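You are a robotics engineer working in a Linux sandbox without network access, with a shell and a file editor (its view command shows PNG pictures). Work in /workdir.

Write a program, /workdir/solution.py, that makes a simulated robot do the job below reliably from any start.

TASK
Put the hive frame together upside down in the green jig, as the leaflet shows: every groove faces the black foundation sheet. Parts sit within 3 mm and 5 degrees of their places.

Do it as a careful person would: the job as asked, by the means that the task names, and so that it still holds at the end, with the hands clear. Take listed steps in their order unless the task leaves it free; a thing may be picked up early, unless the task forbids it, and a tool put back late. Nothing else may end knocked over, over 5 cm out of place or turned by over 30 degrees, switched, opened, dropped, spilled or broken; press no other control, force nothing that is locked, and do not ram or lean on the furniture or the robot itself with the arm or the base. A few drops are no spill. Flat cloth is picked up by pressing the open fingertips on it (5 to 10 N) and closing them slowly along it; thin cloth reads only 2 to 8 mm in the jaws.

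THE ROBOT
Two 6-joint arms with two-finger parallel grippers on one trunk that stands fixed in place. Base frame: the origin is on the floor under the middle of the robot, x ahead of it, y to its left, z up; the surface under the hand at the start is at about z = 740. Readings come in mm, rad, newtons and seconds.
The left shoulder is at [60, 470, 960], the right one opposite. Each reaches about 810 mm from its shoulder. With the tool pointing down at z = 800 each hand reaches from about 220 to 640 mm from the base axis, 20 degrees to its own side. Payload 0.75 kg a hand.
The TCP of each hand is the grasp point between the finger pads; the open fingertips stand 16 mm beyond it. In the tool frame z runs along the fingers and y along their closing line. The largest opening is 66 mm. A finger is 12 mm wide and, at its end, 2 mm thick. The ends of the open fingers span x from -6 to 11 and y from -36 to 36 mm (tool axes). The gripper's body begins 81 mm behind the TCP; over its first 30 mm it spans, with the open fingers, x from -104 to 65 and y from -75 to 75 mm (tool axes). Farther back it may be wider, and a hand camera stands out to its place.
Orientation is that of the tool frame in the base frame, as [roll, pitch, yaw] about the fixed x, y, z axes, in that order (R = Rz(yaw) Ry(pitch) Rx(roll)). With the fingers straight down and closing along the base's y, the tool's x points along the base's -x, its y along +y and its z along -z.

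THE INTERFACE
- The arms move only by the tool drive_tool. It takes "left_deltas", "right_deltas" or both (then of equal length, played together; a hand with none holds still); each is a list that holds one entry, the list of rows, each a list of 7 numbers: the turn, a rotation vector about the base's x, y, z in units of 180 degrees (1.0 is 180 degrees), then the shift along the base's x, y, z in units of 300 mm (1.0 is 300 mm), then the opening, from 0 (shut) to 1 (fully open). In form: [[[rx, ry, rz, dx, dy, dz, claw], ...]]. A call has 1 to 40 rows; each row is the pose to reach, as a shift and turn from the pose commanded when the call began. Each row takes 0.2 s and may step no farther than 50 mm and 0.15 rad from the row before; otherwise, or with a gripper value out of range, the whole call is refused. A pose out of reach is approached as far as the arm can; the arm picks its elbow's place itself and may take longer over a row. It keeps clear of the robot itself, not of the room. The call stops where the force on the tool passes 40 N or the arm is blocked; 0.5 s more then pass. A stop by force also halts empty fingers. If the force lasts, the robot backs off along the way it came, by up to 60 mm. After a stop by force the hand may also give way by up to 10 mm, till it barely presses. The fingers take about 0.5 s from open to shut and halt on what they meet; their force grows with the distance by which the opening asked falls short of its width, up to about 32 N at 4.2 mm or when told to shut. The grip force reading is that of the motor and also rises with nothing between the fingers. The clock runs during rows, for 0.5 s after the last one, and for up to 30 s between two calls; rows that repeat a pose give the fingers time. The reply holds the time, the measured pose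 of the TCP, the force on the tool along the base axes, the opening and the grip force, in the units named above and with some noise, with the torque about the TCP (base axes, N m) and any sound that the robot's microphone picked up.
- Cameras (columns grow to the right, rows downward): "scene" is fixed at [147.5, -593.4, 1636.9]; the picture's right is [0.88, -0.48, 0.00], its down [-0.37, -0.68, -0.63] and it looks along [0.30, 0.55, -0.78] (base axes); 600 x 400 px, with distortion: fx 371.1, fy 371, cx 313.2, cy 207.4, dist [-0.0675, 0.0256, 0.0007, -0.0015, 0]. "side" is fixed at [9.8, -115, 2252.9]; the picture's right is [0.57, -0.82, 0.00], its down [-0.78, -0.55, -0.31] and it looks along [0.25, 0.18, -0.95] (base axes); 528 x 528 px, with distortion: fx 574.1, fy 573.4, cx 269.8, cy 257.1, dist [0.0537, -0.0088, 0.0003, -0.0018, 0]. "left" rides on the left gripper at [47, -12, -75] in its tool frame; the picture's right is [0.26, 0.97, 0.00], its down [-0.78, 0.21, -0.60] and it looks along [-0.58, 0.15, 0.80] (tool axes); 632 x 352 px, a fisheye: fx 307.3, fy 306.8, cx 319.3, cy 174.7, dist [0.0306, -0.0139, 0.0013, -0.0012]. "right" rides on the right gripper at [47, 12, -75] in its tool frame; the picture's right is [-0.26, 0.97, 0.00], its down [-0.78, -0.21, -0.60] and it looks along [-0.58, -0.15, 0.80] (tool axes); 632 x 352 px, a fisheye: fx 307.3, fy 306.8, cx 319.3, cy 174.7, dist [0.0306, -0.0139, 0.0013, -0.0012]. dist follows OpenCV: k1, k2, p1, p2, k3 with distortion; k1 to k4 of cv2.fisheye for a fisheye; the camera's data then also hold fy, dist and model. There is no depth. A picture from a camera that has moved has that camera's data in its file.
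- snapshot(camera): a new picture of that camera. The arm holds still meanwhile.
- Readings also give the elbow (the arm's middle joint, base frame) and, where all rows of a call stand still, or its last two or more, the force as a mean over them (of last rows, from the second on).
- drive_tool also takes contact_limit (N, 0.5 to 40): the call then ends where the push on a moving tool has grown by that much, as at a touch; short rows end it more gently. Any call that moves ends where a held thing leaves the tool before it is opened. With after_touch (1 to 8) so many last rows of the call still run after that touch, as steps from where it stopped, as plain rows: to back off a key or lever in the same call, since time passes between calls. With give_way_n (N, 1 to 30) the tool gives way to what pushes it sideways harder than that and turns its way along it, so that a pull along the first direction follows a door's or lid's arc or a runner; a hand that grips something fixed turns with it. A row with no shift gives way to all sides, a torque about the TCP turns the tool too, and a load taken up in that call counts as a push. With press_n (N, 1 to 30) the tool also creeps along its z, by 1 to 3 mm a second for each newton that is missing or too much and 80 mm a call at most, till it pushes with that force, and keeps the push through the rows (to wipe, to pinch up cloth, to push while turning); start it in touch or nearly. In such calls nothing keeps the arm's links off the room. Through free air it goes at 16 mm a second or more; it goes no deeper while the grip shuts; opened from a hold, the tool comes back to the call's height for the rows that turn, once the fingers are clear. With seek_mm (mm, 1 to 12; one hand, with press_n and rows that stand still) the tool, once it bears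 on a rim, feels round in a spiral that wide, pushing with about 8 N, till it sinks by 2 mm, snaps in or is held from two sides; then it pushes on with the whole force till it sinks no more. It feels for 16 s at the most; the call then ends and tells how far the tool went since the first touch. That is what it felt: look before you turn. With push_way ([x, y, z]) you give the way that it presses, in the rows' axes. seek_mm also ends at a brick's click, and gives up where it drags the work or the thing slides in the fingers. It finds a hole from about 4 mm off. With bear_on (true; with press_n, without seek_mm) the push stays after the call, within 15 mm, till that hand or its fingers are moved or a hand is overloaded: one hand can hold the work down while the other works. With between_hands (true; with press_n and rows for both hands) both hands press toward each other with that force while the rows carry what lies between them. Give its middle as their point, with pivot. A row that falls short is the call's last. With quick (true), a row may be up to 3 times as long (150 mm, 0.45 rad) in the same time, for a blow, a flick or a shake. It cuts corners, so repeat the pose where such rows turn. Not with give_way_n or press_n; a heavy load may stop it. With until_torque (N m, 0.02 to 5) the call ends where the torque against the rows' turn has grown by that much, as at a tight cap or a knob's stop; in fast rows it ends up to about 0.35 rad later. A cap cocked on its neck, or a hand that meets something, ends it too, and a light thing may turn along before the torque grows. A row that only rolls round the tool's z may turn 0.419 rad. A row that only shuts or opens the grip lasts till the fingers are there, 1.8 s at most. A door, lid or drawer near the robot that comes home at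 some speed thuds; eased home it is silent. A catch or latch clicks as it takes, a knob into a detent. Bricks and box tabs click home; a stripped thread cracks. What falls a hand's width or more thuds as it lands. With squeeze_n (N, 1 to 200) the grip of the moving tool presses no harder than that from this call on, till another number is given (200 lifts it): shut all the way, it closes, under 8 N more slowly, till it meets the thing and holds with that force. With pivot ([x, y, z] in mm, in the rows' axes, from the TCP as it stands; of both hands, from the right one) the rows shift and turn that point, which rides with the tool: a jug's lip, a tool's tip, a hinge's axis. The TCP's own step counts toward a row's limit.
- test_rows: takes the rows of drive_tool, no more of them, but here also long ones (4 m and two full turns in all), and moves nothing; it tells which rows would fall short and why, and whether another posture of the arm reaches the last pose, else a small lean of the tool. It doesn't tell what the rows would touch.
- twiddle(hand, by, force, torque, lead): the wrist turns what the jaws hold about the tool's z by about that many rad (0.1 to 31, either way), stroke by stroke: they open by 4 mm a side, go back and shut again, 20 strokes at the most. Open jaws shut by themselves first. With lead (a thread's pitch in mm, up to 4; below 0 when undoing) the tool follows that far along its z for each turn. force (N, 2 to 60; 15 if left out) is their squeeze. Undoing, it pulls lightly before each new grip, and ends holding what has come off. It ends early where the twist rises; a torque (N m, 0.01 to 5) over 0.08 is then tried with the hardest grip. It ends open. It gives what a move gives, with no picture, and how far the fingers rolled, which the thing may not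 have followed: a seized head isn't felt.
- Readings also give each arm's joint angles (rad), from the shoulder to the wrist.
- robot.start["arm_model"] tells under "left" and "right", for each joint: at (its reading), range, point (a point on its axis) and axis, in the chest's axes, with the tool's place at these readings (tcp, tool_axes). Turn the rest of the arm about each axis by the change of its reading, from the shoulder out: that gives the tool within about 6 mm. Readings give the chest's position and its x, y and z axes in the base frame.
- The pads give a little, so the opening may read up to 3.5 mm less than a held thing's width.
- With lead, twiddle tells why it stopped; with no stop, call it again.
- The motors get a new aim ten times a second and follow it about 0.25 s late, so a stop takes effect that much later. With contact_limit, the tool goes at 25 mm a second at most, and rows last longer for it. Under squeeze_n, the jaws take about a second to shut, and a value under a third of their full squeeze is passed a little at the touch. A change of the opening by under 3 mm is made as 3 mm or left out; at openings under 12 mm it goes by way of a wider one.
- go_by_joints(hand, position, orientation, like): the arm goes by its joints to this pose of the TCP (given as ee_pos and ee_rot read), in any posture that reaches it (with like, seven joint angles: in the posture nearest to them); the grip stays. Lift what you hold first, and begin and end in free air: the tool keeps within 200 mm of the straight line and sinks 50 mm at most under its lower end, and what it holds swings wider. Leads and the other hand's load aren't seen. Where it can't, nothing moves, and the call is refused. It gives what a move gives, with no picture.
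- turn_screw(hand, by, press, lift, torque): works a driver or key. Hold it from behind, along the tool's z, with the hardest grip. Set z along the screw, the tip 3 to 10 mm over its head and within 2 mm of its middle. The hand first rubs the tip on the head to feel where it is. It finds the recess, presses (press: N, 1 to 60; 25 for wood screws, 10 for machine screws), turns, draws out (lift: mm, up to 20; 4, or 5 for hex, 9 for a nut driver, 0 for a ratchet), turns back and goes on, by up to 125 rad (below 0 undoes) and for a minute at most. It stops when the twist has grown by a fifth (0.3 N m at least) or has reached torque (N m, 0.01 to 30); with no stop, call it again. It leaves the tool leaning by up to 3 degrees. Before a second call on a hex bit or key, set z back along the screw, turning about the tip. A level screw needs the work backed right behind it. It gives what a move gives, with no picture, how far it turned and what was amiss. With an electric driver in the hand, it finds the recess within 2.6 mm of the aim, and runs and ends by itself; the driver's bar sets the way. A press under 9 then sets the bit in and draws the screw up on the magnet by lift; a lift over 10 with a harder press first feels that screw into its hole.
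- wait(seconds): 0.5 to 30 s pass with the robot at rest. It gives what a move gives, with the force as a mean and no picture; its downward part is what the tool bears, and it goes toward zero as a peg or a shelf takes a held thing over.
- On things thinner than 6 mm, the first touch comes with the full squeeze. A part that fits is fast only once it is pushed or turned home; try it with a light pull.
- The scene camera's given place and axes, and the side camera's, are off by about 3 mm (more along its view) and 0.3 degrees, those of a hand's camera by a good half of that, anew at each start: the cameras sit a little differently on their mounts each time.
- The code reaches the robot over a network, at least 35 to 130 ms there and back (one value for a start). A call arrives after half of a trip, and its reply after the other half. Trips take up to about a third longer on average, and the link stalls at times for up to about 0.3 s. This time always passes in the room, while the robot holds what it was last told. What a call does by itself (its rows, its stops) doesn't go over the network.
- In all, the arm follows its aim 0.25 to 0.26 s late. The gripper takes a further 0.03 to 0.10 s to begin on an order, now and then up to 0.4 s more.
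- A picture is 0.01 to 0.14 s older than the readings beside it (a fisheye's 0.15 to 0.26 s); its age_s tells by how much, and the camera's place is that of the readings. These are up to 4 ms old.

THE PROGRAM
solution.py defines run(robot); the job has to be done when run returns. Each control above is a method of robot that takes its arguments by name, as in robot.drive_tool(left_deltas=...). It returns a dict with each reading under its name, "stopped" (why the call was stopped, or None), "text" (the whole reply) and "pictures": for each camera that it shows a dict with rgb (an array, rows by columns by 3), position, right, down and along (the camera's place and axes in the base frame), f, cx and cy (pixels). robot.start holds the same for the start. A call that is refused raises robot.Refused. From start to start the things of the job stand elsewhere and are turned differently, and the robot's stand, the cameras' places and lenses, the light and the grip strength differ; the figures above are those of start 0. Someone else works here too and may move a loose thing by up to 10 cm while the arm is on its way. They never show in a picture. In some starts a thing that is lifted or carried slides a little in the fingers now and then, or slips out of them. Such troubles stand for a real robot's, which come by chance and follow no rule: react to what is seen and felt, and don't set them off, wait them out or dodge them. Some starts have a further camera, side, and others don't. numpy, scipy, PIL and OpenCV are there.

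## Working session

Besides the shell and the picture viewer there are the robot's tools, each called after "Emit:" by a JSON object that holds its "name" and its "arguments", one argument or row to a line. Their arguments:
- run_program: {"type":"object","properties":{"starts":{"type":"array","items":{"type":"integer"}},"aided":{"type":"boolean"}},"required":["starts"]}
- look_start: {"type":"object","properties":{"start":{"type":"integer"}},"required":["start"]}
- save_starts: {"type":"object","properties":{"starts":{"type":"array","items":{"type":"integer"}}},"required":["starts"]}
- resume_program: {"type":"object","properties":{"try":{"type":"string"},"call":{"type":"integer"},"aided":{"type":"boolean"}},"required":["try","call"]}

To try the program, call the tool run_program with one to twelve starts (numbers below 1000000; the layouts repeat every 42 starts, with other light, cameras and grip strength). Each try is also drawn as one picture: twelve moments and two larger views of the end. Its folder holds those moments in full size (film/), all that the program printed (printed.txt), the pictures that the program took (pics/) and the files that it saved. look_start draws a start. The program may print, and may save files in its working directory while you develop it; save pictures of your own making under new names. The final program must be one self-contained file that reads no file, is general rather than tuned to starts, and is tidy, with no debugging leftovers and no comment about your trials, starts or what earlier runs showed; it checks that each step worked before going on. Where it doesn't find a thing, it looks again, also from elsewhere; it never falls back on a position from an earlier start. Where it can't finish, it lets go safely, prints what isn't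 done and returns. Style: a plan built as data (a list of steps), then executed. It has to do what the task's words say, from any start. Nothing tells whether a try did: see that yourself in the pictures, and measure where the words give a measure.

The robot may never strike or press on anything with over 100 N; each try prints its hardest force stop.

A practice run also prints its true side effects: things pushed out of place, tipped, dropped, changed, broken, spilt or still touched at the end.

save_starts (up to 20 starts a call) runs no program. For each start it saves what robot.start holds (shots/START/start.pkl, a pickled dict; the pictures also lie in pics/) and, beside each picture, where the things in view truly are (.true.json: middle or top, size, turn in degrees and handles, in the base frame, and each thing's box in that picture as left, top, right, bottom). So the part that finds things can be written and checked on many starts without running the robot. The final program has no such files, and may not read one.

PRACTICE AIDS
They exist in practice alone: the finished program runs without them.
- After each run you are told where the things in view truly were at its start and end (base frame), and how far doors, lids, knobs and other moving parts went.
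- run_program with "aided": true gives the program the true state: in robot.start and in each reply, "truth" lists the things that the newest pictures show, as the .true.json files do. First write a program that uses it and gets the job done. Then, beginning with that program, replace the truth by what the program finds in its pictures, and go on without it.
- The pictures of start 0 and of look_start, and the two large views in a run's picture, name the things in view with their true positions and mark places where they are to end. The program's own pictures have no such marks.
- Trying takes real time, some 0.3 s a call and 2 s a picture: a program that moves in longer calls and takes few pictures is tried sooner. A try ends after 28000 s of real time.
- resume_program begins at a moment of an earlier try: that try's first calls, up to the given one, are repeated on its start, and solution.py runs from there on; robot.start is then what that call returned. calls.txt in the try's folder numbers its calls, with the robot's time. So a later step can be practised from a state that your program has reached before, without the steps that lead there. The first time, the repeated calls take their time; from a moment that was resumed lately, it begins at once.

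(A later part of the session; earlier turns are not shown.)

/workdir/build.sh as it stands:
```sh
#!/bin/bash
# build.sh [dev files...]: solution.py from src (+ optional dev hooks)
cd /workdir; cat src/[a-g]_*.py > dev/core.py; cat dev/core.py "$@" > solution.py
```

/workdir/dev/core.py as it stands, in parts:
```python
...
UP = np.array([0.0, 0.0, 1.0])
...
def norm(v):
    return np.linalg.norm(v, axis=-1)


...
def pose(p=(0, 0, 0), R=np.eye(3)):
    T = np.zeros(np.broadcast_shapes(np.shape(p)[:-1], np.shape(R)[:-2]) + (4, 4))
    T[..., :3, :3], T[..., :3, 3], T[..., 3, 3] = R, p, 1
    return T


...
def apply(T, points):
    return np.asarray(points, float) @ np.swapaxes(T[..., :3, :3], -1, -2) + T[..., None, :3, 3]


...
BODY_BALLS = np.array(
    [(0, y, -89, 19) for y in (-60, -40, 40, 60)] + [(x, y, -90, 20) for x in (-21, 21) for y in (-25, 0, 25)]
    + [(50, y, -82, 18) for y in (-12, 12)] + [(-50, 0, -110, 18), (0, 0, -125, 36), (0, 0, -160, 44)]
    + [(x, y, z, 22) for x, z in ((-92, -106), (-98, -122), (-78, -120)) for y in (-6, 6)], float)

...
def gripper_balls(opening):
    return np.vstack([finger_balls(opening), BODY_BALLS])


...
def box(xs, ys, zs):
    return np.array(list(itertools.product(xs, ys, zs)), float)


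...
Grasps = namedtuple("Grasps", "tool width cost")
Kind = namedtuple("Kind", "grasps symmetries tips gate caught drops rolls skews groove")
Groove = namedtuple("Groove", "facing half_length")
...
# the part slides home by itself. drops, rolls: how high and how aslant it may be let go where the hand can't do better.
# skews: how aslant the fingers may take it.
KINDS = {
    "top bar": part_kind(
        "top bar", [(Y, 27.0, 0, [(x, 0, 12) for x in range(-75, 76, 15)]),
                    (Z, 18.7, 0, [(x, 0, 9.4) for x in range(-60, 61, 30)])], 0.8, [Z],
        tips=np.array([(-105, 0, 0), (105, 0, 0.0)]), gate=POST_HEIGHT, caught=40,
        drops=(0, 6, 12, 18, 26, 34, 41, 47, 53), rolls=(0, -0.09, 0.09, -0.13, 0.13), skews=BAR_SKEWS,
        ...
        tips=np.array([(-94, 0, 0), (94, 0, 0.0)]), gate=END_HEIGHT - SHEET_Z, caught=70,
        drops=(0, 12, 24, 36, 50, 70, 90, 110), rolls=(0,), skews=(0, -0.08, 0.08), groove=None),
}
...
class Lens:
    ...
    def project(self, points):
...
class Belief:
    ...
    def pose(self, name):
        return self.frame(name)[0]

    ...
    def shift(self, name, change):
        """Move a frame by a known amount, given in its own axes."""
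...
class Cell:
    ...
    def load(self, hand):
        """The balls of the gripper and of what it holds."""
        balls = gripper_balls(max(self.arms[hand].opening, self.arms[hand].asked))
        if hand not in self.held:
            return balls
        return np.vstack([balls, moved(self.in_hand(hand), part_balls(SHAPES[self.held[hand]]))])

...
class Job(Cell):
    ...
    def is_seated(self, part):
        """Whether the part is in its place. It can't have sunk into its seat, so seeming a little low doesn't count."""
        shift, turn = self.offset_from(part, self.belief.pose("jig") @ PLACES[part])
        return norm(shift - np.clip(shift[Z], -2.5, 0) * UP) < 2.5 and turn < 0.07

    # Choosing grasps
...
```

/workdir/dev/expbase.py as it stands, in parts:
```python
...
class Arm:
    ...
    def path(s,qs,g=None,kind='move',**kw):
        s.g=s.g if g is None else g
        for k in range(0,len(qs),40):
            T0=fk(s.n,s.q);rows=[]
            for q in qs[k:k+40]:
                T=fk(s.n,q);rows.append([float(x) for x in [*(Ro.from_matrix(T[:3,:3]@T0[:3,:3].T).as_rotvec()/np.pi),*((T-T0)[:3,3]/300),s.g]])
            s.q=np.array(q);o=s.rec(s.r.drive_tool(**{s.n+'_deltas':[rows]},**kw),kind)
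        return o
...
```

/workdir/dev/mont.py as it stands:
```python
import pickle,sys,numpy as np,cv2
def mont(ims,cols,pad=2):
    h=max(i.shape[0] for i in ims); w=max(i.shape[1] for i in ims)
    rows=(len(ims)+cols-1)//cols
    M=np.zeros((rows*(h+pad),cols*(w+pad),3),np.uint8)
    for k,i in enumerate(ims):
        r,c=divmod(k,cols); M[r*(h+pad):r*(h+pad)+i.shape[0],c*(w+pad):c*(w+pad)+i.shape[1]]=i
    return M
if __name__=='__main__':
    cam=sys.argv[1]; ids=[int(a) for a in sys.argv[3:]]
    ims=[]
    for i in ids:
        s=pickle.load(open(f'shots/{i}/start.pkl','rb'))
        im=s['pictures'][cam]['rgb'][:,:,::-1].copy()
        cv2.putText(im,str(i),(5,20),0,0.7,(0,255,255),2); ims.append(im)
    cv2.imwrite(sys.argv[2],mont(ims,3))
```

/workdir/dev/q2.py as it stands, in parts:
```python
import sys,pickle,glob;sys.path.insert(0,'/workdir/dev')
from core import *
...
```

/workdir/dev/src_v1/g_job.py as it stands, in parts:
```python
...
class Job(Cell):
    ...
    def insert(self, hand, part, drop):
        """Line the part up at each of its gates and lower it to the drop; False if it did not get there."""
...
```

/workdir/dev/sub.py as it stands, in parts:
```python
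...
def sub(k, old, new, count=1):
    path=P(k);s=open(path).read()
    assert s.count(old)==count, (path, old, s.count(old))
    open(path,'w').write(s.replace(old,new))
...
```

View /workdir/view/a.png

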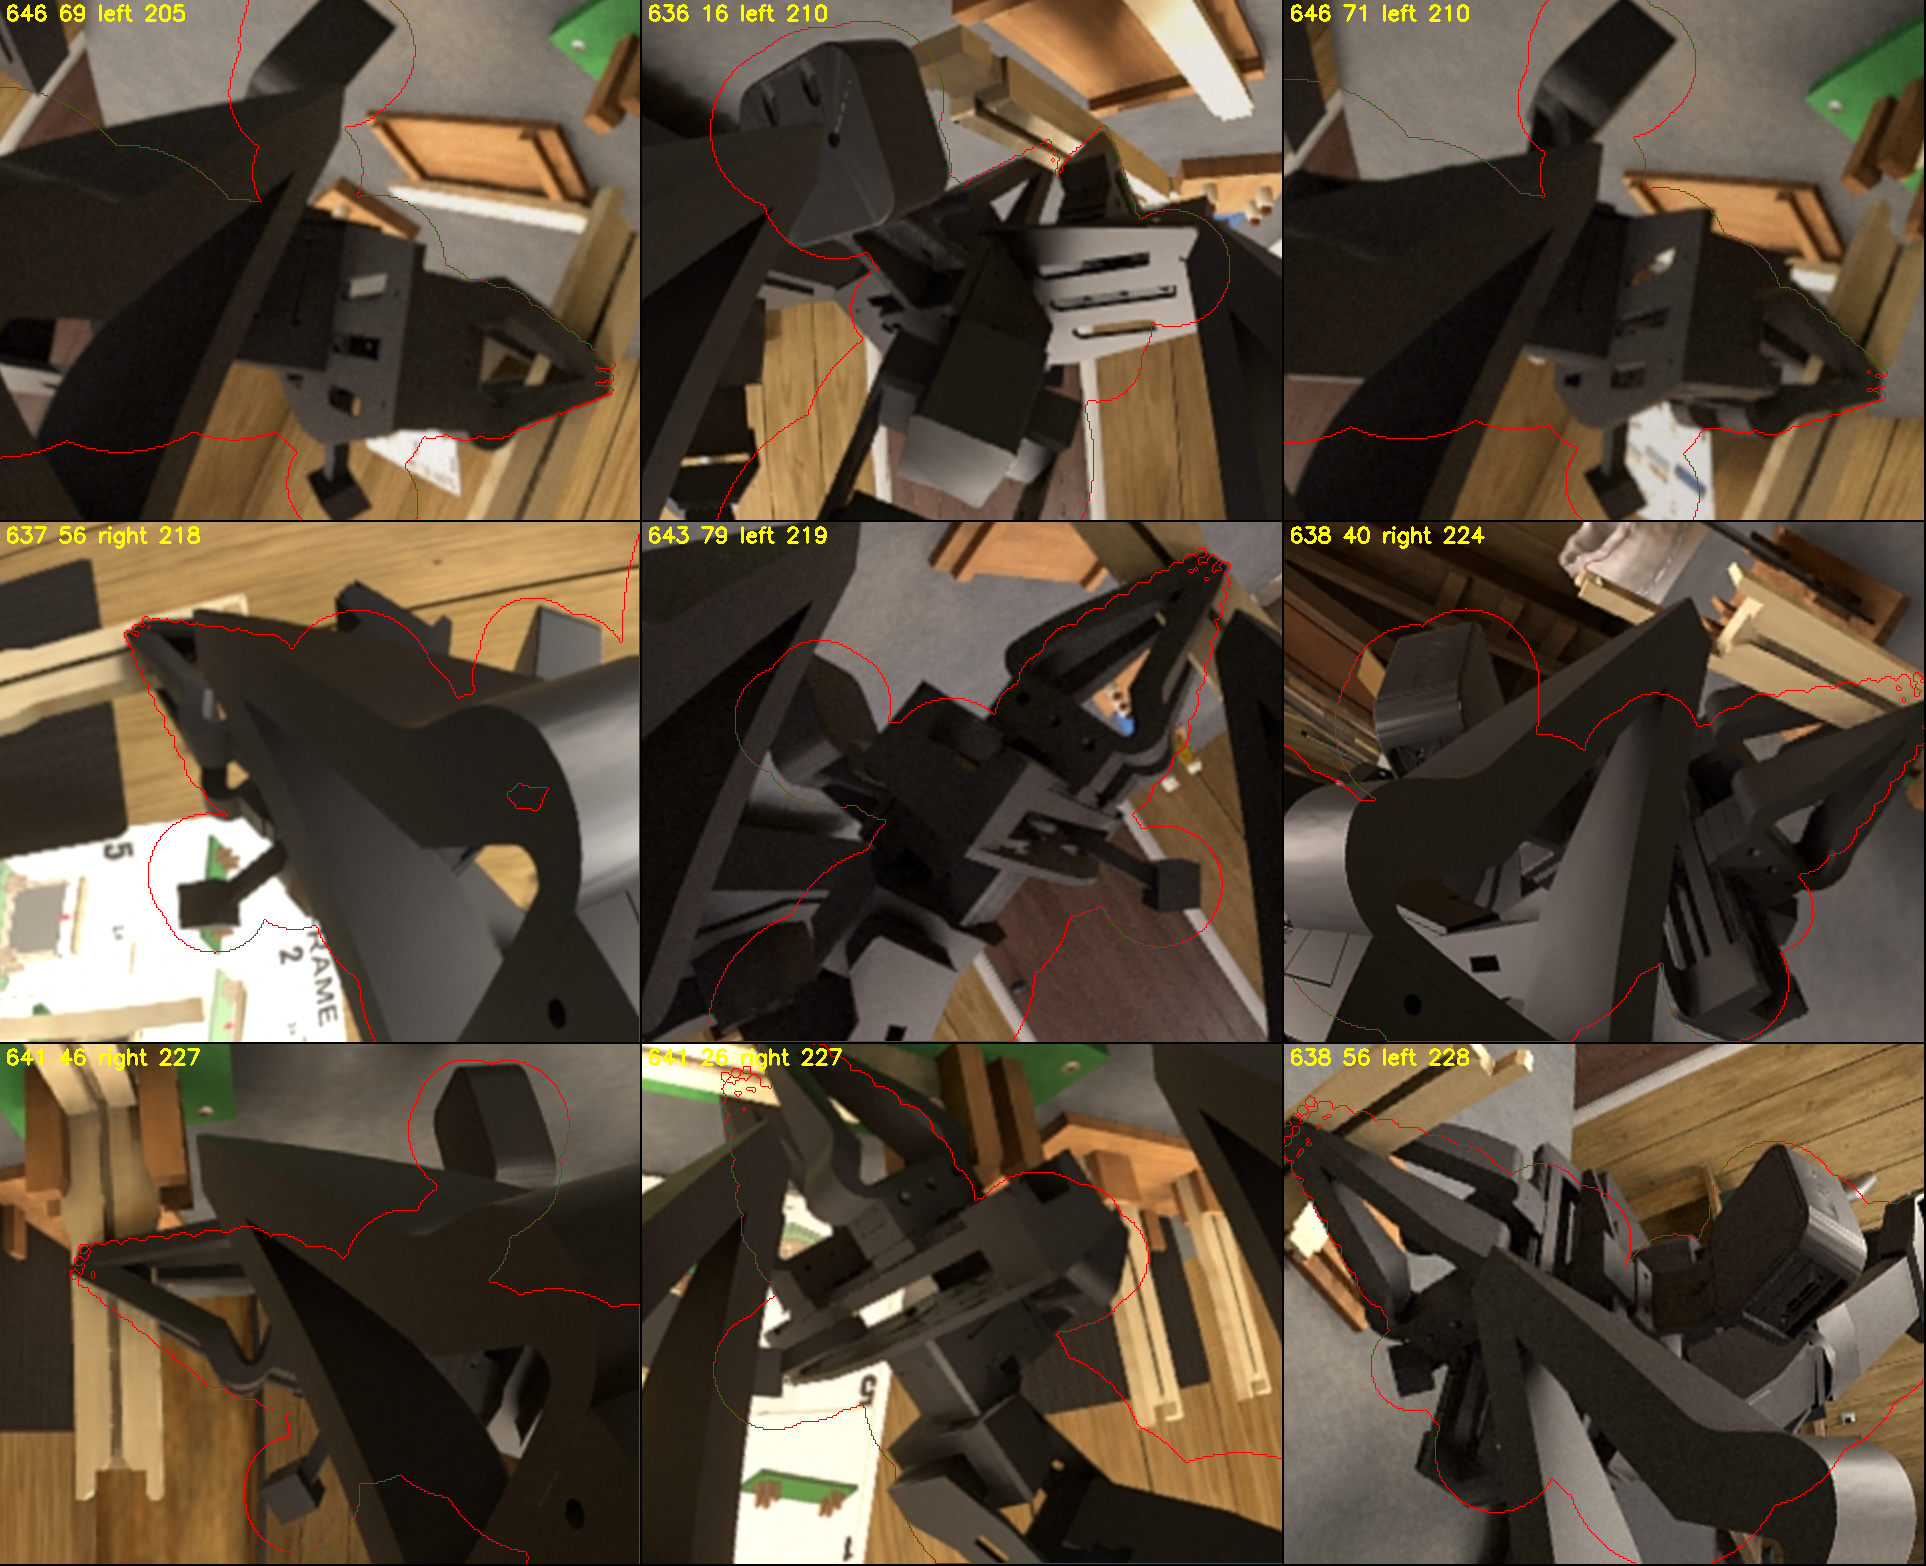

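```bash
cd /workdir; cat > dev/q3.py <<'EOF'
import sys,pickle,glob;sys.path.insert(0,'/workdir/dev')
from core import *
from mont import mont
ims=[]
def tool_of(e):
    b=e['balls'];n=len(gripper_balls(60))+8
    o=b[:n] if e['cam']=='right' else b[-n:]
    body=o[-8-len(BODY_BALLS):-8,:3]
    A=BODY_BALLS[:,:3]
    R=Rotation.align_vectors(body-body.mean(0),A-A.mean(0))[0].as_matrix()
    return pose(body.mean(0)-R@A.mean(0),R)
for st,i in [(637,56),(643,79),(641,26),(638,40),(636,16),(638,56)]:
    e=pickle.load(open(f'/workdir/runs/039_start{st}/log.pkl','rb'))[i]
    lens=Lens(e['data']);sc=4
    rgb=(255*(e['data']['rgb']/255.)**0.55).astype(np.uint8)
    im=cv2.resize(rgb[:,:,::-1].copy(),None,fx=sc,fy=sc,interpolation=cv2.INTER_CUBIC)
    T=tool_of(e)
    B=box((-33,22),(-75,75),(-105,-75))
    for a,b in itertools.combinations(range(8),2):
        if (B[a]!=B[b]).sum()==1:
            uv=(lens.project(apply(T,np.linspace(B[a],B[b],10)))+.5)*sc
            cv2.polylines(im,[uv.astype(np.int32)],False,(0,0,255) if B[a][0]<0 and B[b][0]<0 else (0,255,0),1)
    c=lens.project(apply(T,B)).mean(0)*sc
    x0=int(np.clip(c[0]-330,0,im.shape[1]-660));y0=int(np.clip(c[1]-330,0,im.shape[0]-660))
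    im=im[y0:y0+660,x0:x0+660].copy()
    cv2.putText(im,f"{st} {i} {e['cam']}",(5,20),0,0.7,(0,255,255),2);ims.append(im)
cv2.imwrite('/workdir/view/a.png',mont(ims[:9],3))
EOF
python3 dev/q3.py
```

```text
(no output)
```

View /workdir/view/a.png

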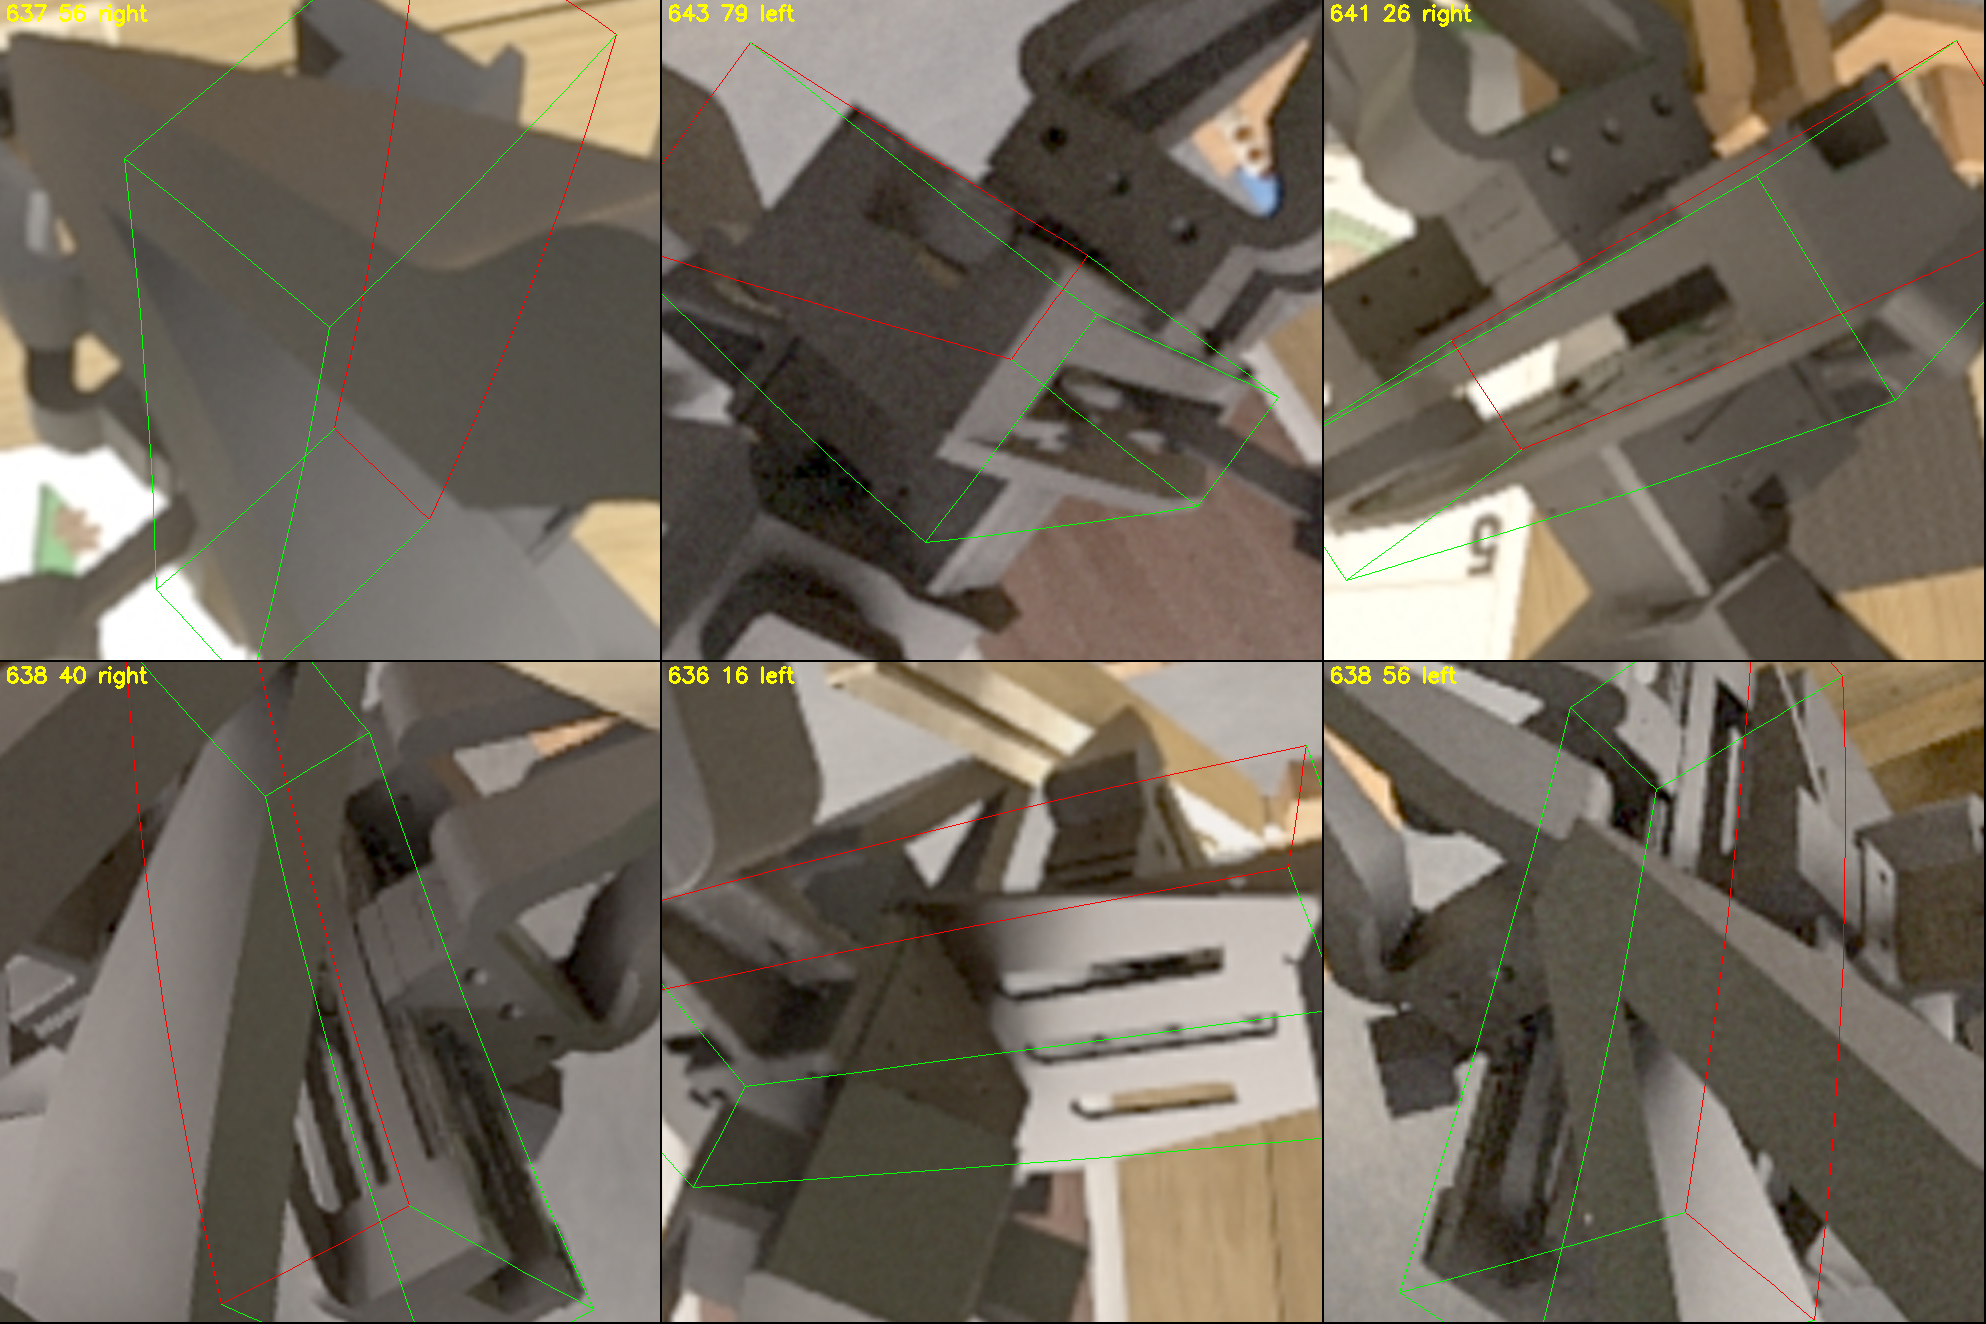

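```bash
cd /workdir; cat dev/far.py; echo ------; cat dev/far2.py; echo -----; cat dev/sub.py; nproc; grep -n "#8[2-7] \|#9[3-8] \|seated? sheet" runs/039_start636/trace.txt | cut -c1-220
```

```text
import sys, numpy as np
sys.path.insert(0,'/workdir/dev')
import core as S
from core import *
np.set_printoptions(precision=2, suppress=True, linewidth=200)
def world(x,y,placed):
    J = pose((x,y,754), about(Z,np.pi/2))
    L = pose((x+100,y-120,740), about(Z,-np.pi/2))@GROUPS["leaflet"]["leaflet"]
    sol=[FURNITURE,(J,SHAPES["jig"].boxes),(L,SHAPES["leaflet"].boxes)]+[(J@PLACES[p],SHAPES[p].boxes) for p in placed]
    return J,sol
order=["top bar","end bar A","end bar B","sheet","bottom bar"]
if __name__=="__main__":
  for x,y in [(540,30),(590,30),(600,-20),(635,80),(640,80),(644,80),(648,80),(652,80)]:
    print(x,y)
    for k,part in enumerate(order):
        J,sol=world(x,y,order[:k]); kind=KINDS[part]
        for hand in HANDS:
            w=placing_ways(hand,part,J@PLACES[part],kind.grasps,kind.symmetries,sol)
            tot=w.cost+kind.grasps.cost; i=tot.argmin()
            if np.isfinite(tot[i]):
                T=J@PLACES[part]@kind.symmetries[int(w.symmetry[i])]@kind.grasps.tool[i]
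                print("  ",part,hand,np.isfinite(tot).sum(),"cost %.2f roll %.2f drop %.0f"%(tot[i],w.roll[i],w.drop[i]),"tcp",T[:3,3]-J[:3,3],"z",T[:3,2],"w",kind.grasps.width[i])
            else: print("  ",part,hand,"none")
------
from far import *
def best(part,hand,x,y,grasps,drops,rolls,k):
    J,sol=world(x,y,order[:k]); kind=KINDS[part]; seat=J@PLACES[part]
    for drop in drops:
      for roll in rolls:
        res=[]
        for sym in kind.symmetries:
            tools=lift(drop)@seat@rolled(SHAPES[part],roll)@sym@grasps.tool
            st=grasp_stops(tools,kind.gate+LEAD_IN-drop)
            c=stroke_cost(hand,st,grasps.width,sol)
            wr=norm(st[...,:3,3]-HAND_LENGTH*st[...,:3,2]-shoulder(hand))[2:].max(0)
            for i in np.flatnonzero(np.isfinite(c)): res.append((c[i]+grasps.cost[i],wr[i],tools[i],grasps.cost[i]))
        if res:
            a=min(res,key=lambda r:r[0]); b=min(res,key=lambda r:r[1])
            print("  drop",drop,"roll",roll,len(res),*["| c %.2f (g %.2f) reach %.0f tcp %s z %s"%(r[0],r[3],r[1],r[2][:3,3]-J[:3,3],r[2][:3,2]) for r in (a,b)])
        else: print("  drop",drop,"roll",roll,"none")
for x in (640,645,650):
    print("top",x); best("top bar","left",x,80,KINDS["top bar"].grasps,(34,41,44,47,50),(-0.05,-0.09,-0.13),0)
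for x in (640,645,650):
    print("sheet",x); best("sheet","left",x,80,KINDS["sheet"].grasps,(36,50,62,75,90,105),(0,),3)
for x in (640,645,650):
    print("bottom",x); best("bottom bar","left",x,80,KINDS["bottom bar"].grasps,(0,3),(0,-0.05,-0.09),4)
for x in (640,645,650):
    print("endB",x); best("end bar B","right",x,80,KINDS["end bar B"].grasps,(0,),(0,0.05,-0.05),2)
-----
import glob
def P(k): return glob.glob(f'/workdir/src/{k}_*.py')[0] if len(k)==1 else k
def sub(k, old, new, count=1):
    path=P(k);s=open(path).read()
    assert s.count(old)==count, (path, old, s.count(old))
    open(path,'w').write(s.replace(old,new))
def between(k, a, b, new):
    """replace from the start of a up to the start of b"""
    path=P(k);s=open(path).read()
    assert s.count(a)==1,(a,s.count(a))
    i=s.index(a);j=len(s) if b is None else s.index(b,i+1)
    open(path,'w').write(s[:i]+new+s[j:])
2
352:[ 725.3 c310]     #82 left jig: True n163 m0.89 f0.98 s1 moved [-0.2  0.3 -0.1] g1.0
353:[ 725.3 c310]     #82 left end bar A: True n39 m0.89 f1.00 s0 moved [-0.4 -0.3  0. ] g12.0
354:[ 725.3 c310]     #82 left end bar B: True n114 m0.72 f0.76 s1 moved [-0.2  0.   0.1] g14.8
355:[ 725.3 c310]     #82 left sheet: None n45 m0.24 f0.88 s1 moved [0. 0. 0.] g1.0
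357:[ 734.6 c312]       #83 right jig: True n347 m0.83 f0.91 s0 moved [-0.1  0.3 -0. ] g1.0
358:[ 734.6 c312]       #83 right top bar: True n47 m0.93 f0.99 s0 moved [-0.  -0.1 -0. ] g13.0
359:[ 734.6 c312]       #83 right end bar A: True n132 m0.97 f1.00 s2 moved [ 0.1 -0.4 -0.2] g12.0
360:[ 734.6 c312]       #83 right end bar B: True n101 m0.90 f1.00 s1 moved [0.  0.3 0.2] g14.8
361:[ 734.6 c312]       #83 right sheet: None n50 m0.00 f0.10 s0 moved [0. 0. 0.] g1.0
362:[ 744.0 c314]       #84 right jig: True n407 m0.84 f0.94 s1 moved [0.3 0.  0. ] g1.0
363:[ 744.0 c314]       #84 right top bar: True n85 m0.65 f0.78 s0 | n57 m0.69 f0.69 s0 moved [ 0.  -0.1  0. ] g13.0
364:[ 744.0 c314]       #84 right end bar A: True n114 m0.59 f0.68 s1 | n65 m0.87 f0.99 s0 moved [-0.   0.5  0.6] g12.0
365:[ 744.0 c314]       #84 right end bar B: True n74 m0.96 f1.00 s1 moved [ 0.1  0.2 -0.1] g14.8
366:[ 744.0 c314]       #84 right sheet: True n129 m0.71 f0.96 s0 | n92 m0.79 f0.92 s7 moved [ 0.9 -5.2 -0.8] g1.0
367:[ 749.2 c316]       #85 right jig: True n411 m0.88 f0.95 s1 moved [-0.2  0.1 -0.1] g1.0
368:[ 749.2 c316]       #85 right top bar: True n102 m0.83 f0.96 s0 moved [-0.1 -0.1  0.1] g13.0
369:[ 749.2 c316]       #85 right end bar A: True n83 m0.93 f1.00 s0 moved [ 0.2 -0.1  0.2] g12.0
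370:[ 749.2 c316]       #85 right end bar B: True n99 m0.89 f0.99 s1 moved [ 0.1  0.  -0.1] g14.8
371:[ 749.2 c316]       #85 right sheet: None n81 m0.42 f0.86 s1 moved [0. 0. 0.] g1.0
373:[ 749.2 c316] seated? sheet False [ 4.4  2.2 -0.4] 6.2 deg
377:[ 753.5 c318]       #86 right jig: True n318 m0.87 f0.94 s7 moved [ 1.4 -1.6 -0.2] g1.0
378:[ 753.5 c318]       #86 right top bar: True n74 m0.94 f1.00 s1 moved [-0.1  0.   0. ] g13.0
379:[ 753.5 c318]       #86 right end bar A: True n52 m0.87 f0.93 s1 moved [ 0.6  0.7 -0.2] g12.0
380:[ 753.5 c318]       #86 right end bar B: True n78 m0.82 f0.90 s1 moved [ 0.2  0.1 -0.1] g14.8
381:[ 753.5 c318]       #86 right sheet: False n98 m0.15 f0.56 s1 moved [0. 0. 0.] g1.0
386:[ 768.4 c322]       #87 right jig: True n372 m0.67 f0.80 s1 moved [-0.8  0.2  0. ] g1.0
393:[ 794.5 c332]         #93 right jig: True n204 m0.85 f0.92 s1 moved [ 0.4  0.1 -0.2] g1.0
395:[ 800.2 c334]           #94 right jig: True n378 m0.91 f0.95 s1 moved [ 0.1 -0.3 -0.1] g1.0
396:[ 800.2 c334]           #94 right top bar: True n215 m0.97 f1.00 s1 moved [ 0. -0.  0.] g13.0
397:[ 800.2 c334]           #94 right end bar A: True n142 m0.83 f1.00 s1 moved [-0.   0.   0.2] g12.0
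398:[ 800.2 c334]           #94 right end bar B: True n51 m0.91 f1.00 s0 moved [-0.  0.  0.] g14.8
399:[ 800.2 c334]           #94 right sheet: None n161 m0.54 f0.60 s0 moved [0. 0. 0.] g0.0
400:[ 804.8 c336]           #95 right jig: True n277 m0.89 f0.94 s1 moved [-0.2 -0.4 -0.1] g1.0
401:[ 804.8 c336]           #95 right top bar: True n125 m0.94 f1.00 s0 moved [ 0.1 -0.   0. ] g13.0
402:[ 804.8 c336]           #95 right end bar A: True n105 m0.94 f1.00 s0 moved [-0.   0.1  0. ] g12.0
403:[ 804.8 c336]           #95 right end bar B: True n115 m0.95 f1.00 s1 moved [ 0.  -0.1 -0.1] g14.8
404:[ 804.8 c336]           #95 right sheet: True n94 m0.93 f0.97 s0 moved [ 0.3 -0.1 -1.5] g0.0
405:[ 814.7 c339]           #96 right jig: True n229 m0.90 f0.98 s0 moved [-0. -0. -0.] g1.0
406:[ 814.7 c339]           #96 right top bar: True n147 m0.47 f0.57 s0 | n73 m0.95 f0.93 s0 moved [-0.   0.2 -0. ] g13.0
407:[ 814.7 c339]           #96 right end bar A: True n46 m0.34 f0.43 s0 | n14 m0.81 f1.00 s0 moved [-0.3 -0.1  0.1] g12.0
408:[ 814.7 c339]           #96 right end bar B: True n85 m0.82 f0.90 s0 moved [-0.  0. -0.] g14.8
409:[ 814.7 c339]           #96 right sheet: True n59 m0.36 f1.00 s4 | n74 m0.95 f0.95 s1 moved [ 3.1  0.  -1.1] g0.0
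412:[ 814.7 c339] seated? sheet False [ 2.5 -1.7  0.4] 0.2 deg
416:[ 826.0 c341]     #97 right jig: True n458 m0.88 f0.94 s0 moved [-0.  -0.1  0. ] g1.0
417:[ 826.0 c341]     #97 right top bar: True n164 m0.82 f0.82 s1 moved [ 0.1 -0.2 -0. ] g13.0
418:[ 826.0 c341]     #97 right end bar A: None n26 m0.29 f0.48 s0 moved [0. 0. 0.] g12.0
419:[ 826.0 c341]     #97 right end bar B: True n38 m0.72 f0.93 s0 moved [-0. -0.  0.] g14.8
420:[ 826.0 c341]     #97 right sheet: True n49 m0.92 f0.96 s0 moved [0.1 0.1 0.4] g0.0
430:[ 865.5 c361]       #98 right jig: True n338 m0.64 f0.74 s0 moved [-0.4 -0.   0. ] g1.0
451:[ 926.5 c378] seated? sheet True [ 1.3 -1.  -0.4] 0.1 deg
452:[ 926.5 c378] seated? sheet True [ 1.3 -1.  -0.4] 0.1 deg
```

```bash
cd /workdir; ./build.sh; (OMP_NUM_THREADS=1 python3 dev/far.py > /tmp/far_before.txt); python3 - <<'EOF'
import sys;sys.path.insert(0,'/workdir/dev')
from sub import *
sub('a','''    [(0, y, -89, 19) for y in (-60, -40, 40, 60)] + [(x, y, -90, 20) for x in (-21, 21) for y in (-25, 0, 25)]
    + [(50, y, -82, 18) for y in (-12, 12)] + [(-50, 0, -110, 18), (0, 0, -125, 36), (0, 0, -160, 44)]
''','''    [(x, y, -90, 18) for x in (-8, 6) for y in (-63, -44, 44, 63)]
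    + [(x, y, -90, 20) for x in (-21, 21) for y in (-25, 0, 25)]
    + [(50, y, -82, 18) for y in (-12, 12)] + [(-50, 0, -110, 18), (0, 0, -125, 36), (0, 0, -160, 44)]
''')
sub('b','"grasps symmetries tips gate caught drops rolls skews groove"','"grasps symmetries tips gate caught drops rolls skews groove leeway", defaults=(2.5,)')
sub('b','''# skews: how aslant the fingers may take it.
''','''# skews: how aslant the fingers may take it. leeway: how far aside of its seat it may seem without being out of it.
''')
sub('b','skews=(0, -0.08, 0.08), groove=None),','skews=(0, -0.08, 0.08), groove=None, leeway=4.5),')
sub('g','''        return norm(shift - np.clip(shift[Z], -2.5, 0) * UP) < 2.5 and turn < 0.07
''','''        too_high = shift[Z] - np.clip(shift[Z], -2.5, 0)
        return np.hypot(norm(shift[:2]) / KINDS[part].leeway, too_high / 2.5) < 1 and turn < 0.07
''')
EOF
./build.sh; awk 'length>120' dev/core.py; OMP_NUM_THREADS=1 python3 dev/far.py > /tmp/far_after.txt; diff <(cut -d t -f1-4 /tmp/far_before.txt | sed -E 's/ [0-9]+ cost/ cost/; s/tcp.*//') <(cut -d t -f1-4 /tmp/far_after.txt| sed -E 's/ [0-9]+ cost/ cost/; s/tcp.*//') | head -5; paste <(sed 's/tcp.*//' /tmp/far_before.txt) <(sed 's/tcp.*//' /tmp/far_after.txt) | column -t -s $'\t'
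```

```text
bash: column: command not found
```

```bash
cd /workdir; paste <(sed 's/tcp.*//' /tmp/far_before.txt) <(sed 's/tcp.*//' /tmp/far_after.txt) | head -70
```

```text
540 30	540 30
   top bar left 578 cost 0.76 roll 0.00 drop 6 	   top bar left 578 cost 0.76 roll 0.00 drop 6 
   top bar right 338 cost 2.25 roll 0.00 drop 26 	   top bar right 338 cost 2.25 roll 0.00 drop 26 
   end bar A left 579 cost 0.00 roll 0.00 drop 0 	   end bar A left 579 cost 0.00 roll 0.00 drop 0 
   end bar A right none	   end bar A right none
   end bar B left 1 cost 6.14 roll 0.01 drop 0 	   end bar B left 1 cost 6.14 roll 0.01 drop 0 
   end bar B right 503 cost 0.00 roll 0.00 drop 0 	   end bar B right 503 cost 0.00 roll 0.00 drop 0 
   sheet left 1648 cost 1.38 roll 0.00 drop 24 	   sheet left 1648 cost 1.38 roll 0.00 drop 24 
   sheet right 1356 cost 1.72 roll 0.00 drop 36 	   sheet right 1356 cost 1.72 roll 0.00 drop 36 
   bottom bar left 664 cost 0.04 roll 0.00 drop 0 	   bottom bar left 664 cost 0.04 roll 0.00 drop 0 
   bottom bar right 476 cost 0.30 roll 0.00 drop 0 	   bottom bar right 476 cost 0.30 roll 0.00 drop 0 
590 30	590 30
   top bar left 310 cost 3.12 roll -0.09 drop 26 	   top bar left 310 cost 3.12 roll -0.09 drop 26 
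   top bar right 130 cost 5.80 roll -0.09 drop 47 	   top bar right 130 cost 5.80 roll -0.09 drop 47 
   end bar A left 471 cost 0.00 roll 0.00 drop 0 	   end bar A left 471 cost 0.00 roll 0.00 drop 0 
   end bar A right none	   end bar A right none
   end bar B left none	   end bar B left none
   end bar B right 382 cost 0.00 roll 0.00 drop 0 	   end bar B right 382 cost 0.00 roll 0.00 drop 0 
   sheet left 1152 cost 2.10 roll 0.00 drop 50 	   sheet left 1152 cost 2.10 roll 0.00 drop 50 
   sheet right 808 cost 2.67 roll 0.00 drop 36 	   sheet right 808 cost 2.67 roll 0.00 drop 36 
   bottom bar left 420 cost 0.56 roll 0.00 drop 0 	   bottom bar left 420 cost 0.56 roll 0.00 drop 0 
   bottom bar right 232 cost 1.61 roll 0.00 drop 0 	   bottom bar right 232 cost 1.61 roll 0.00 drop 0 
600 -20	600 -20
   top bar left 90 cost 6.51 roll -0.09 drop 53 	   top bar left 90 cost 6.51 roll -0.09 drop 53 
   top bar right 246 cost 4.21 roll -0.09 drop 41 	   top bar right 246 cost 4.21 roll -0.09 drop 41 
   end bar A left 359 cost 0.00 roll 0.00 drop 0 	   end bar A left 359 cost 0.00 roll 0.00 drop 0 
   end bar A right none	   end bar A right none
   end bar B left none	   end bar B left none
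   end bar B right 430 cost 0.00 roll 0.00 drop 0 	   end bar B right 430 cost 0.00 roll 0.00 drop 0 
   sheet left 712 cost 2.91 roll 0.00 drop 36 	   sheet left 712 cost 2.91 roll 0.00 drop 36 
   sheet right 976 cost 2.37 roll 0.00 drop 50 	   sheet right 976 cost 2.37 roll 0.00 drop 50 
   bottom bar left 196 cost 1.84 roll 0.00 drop 0 	   bottom bar left 196 cost 1.84 roll 0.00 drop 0 
   bottom bar right 330 cost 1.11 roll 0.00 drop 0 	   bottom bar right 330 cost 1.11 roll 0.00 drop 0 
635 80	635 80
   top bar left 162 cost 5.34 roll -0.13 drop 41 	   top bar left 162 cost 5.34 roll -0.13 drop 41 
   top bar right none	   top bar right none
   end bar A left 365 cost 0.00 roll 0.00 drop 0 	   end bar A left 365 cost 0.00 roll 0.00 drop 0 
   end bar A right none	   end bar A right none
   end bar B left none	   end bar B left none
   end bar B right 42 cost 1.31 roll 0.00 drop 0 	   end bar B right 42 cost 1.31 roll 0.00 drop 0 
   sheet left 568 cost 3.38 roll 0.00 drop 50 	   sheet left 568 cost 3.38 roll 0.00 drop 50 
   sheet right none	   sheet right none
   bottom bar left 204 cost 2.11 roll 0.00 drop 0 	   bottom bar left 204 cost 2.11 roll 0.00 drop 0 
   bottom bar right none	   bottom bar right none
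640 80	640 80
   top bar left 118 cost 6.27 roll -0.13 drop 47 	   top bar left 118 cost 6.27 roll -0.13 drop 47 
   top bar right none	   top bar right none
   end bar A left 343 cost 0.00 roll 0.00 drop 0 	   end bar A left 343 cost 0.00 roll 0.00 drop 0 
   end bar A right none	   end bar A right none
   end bar B left none	   end bar B left none
   end bar B right 28 cost 1.85 roll 0.00 drop 0 	   end bar B right 28 cost 1.85 roll 0.00 drop 0 
   sheet left 388 cost 3.92 roll 0.00 drop 50 	   sheet left 388 cost 3.92 roll 0.00 drop 50 
   sheet right none	   sheet right none
   bottom bar left 160 cost 2.64 roll 0.00 drop 0 	   bottom bar left 160 cost 2.64 roll 0.00 drop 0 
   bottom bar right none	   bottom bar right none
644 80	644 80
   top bar left 70 cost 7.11 roll -0.13 drop 47 	   top bar left 70 cost 7.11 roll -0.13 drop 47 
   top bar right none	   top bar right none
   end bar A left 307 cost 0.00 roll 0.00 drop 0 	   end bar A left 307 cost 0.00 roll 0.00 drop 0 
   end bar A right none	   end bar A right none
   end bar B left none	   end bar B left none
   end bar B right 16 cost 2.29 roll 0.00 drop 0 	   end bar B right 16 cost 2.29 roll 0.00 drop 0 
   sheet left 268 cost 5.75 roll 0.00 drop 90 	   sheet left 268 cost 5.75 roll 0.00 drop 90 
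   sheet right none	   sheet right none
   bottom bar left 100 cost 3.14 roll -0.05 drop 0 	   bottom bar left 100 cost 3.14 roll -0.05 drop 0 
   bottom bar right none	   bottom bar right none
648 80	648 80
   top bar left 36 cost 8.01 roll -0.13 drop 53 	   top bar left 36 cost 8.01 roll -0.13 drop 53 
   top bar right none	   top bar right none
   end bar A left 281 cost 0.00 roll 0.00 drop 0 	   end bar A left 281 cost 0.00 roll 0.00 drop 0 
```

```bash
cd /workdir; ./build.sh dev/hooks.py; grep -c truth dev/core.py
```

```text
0
```

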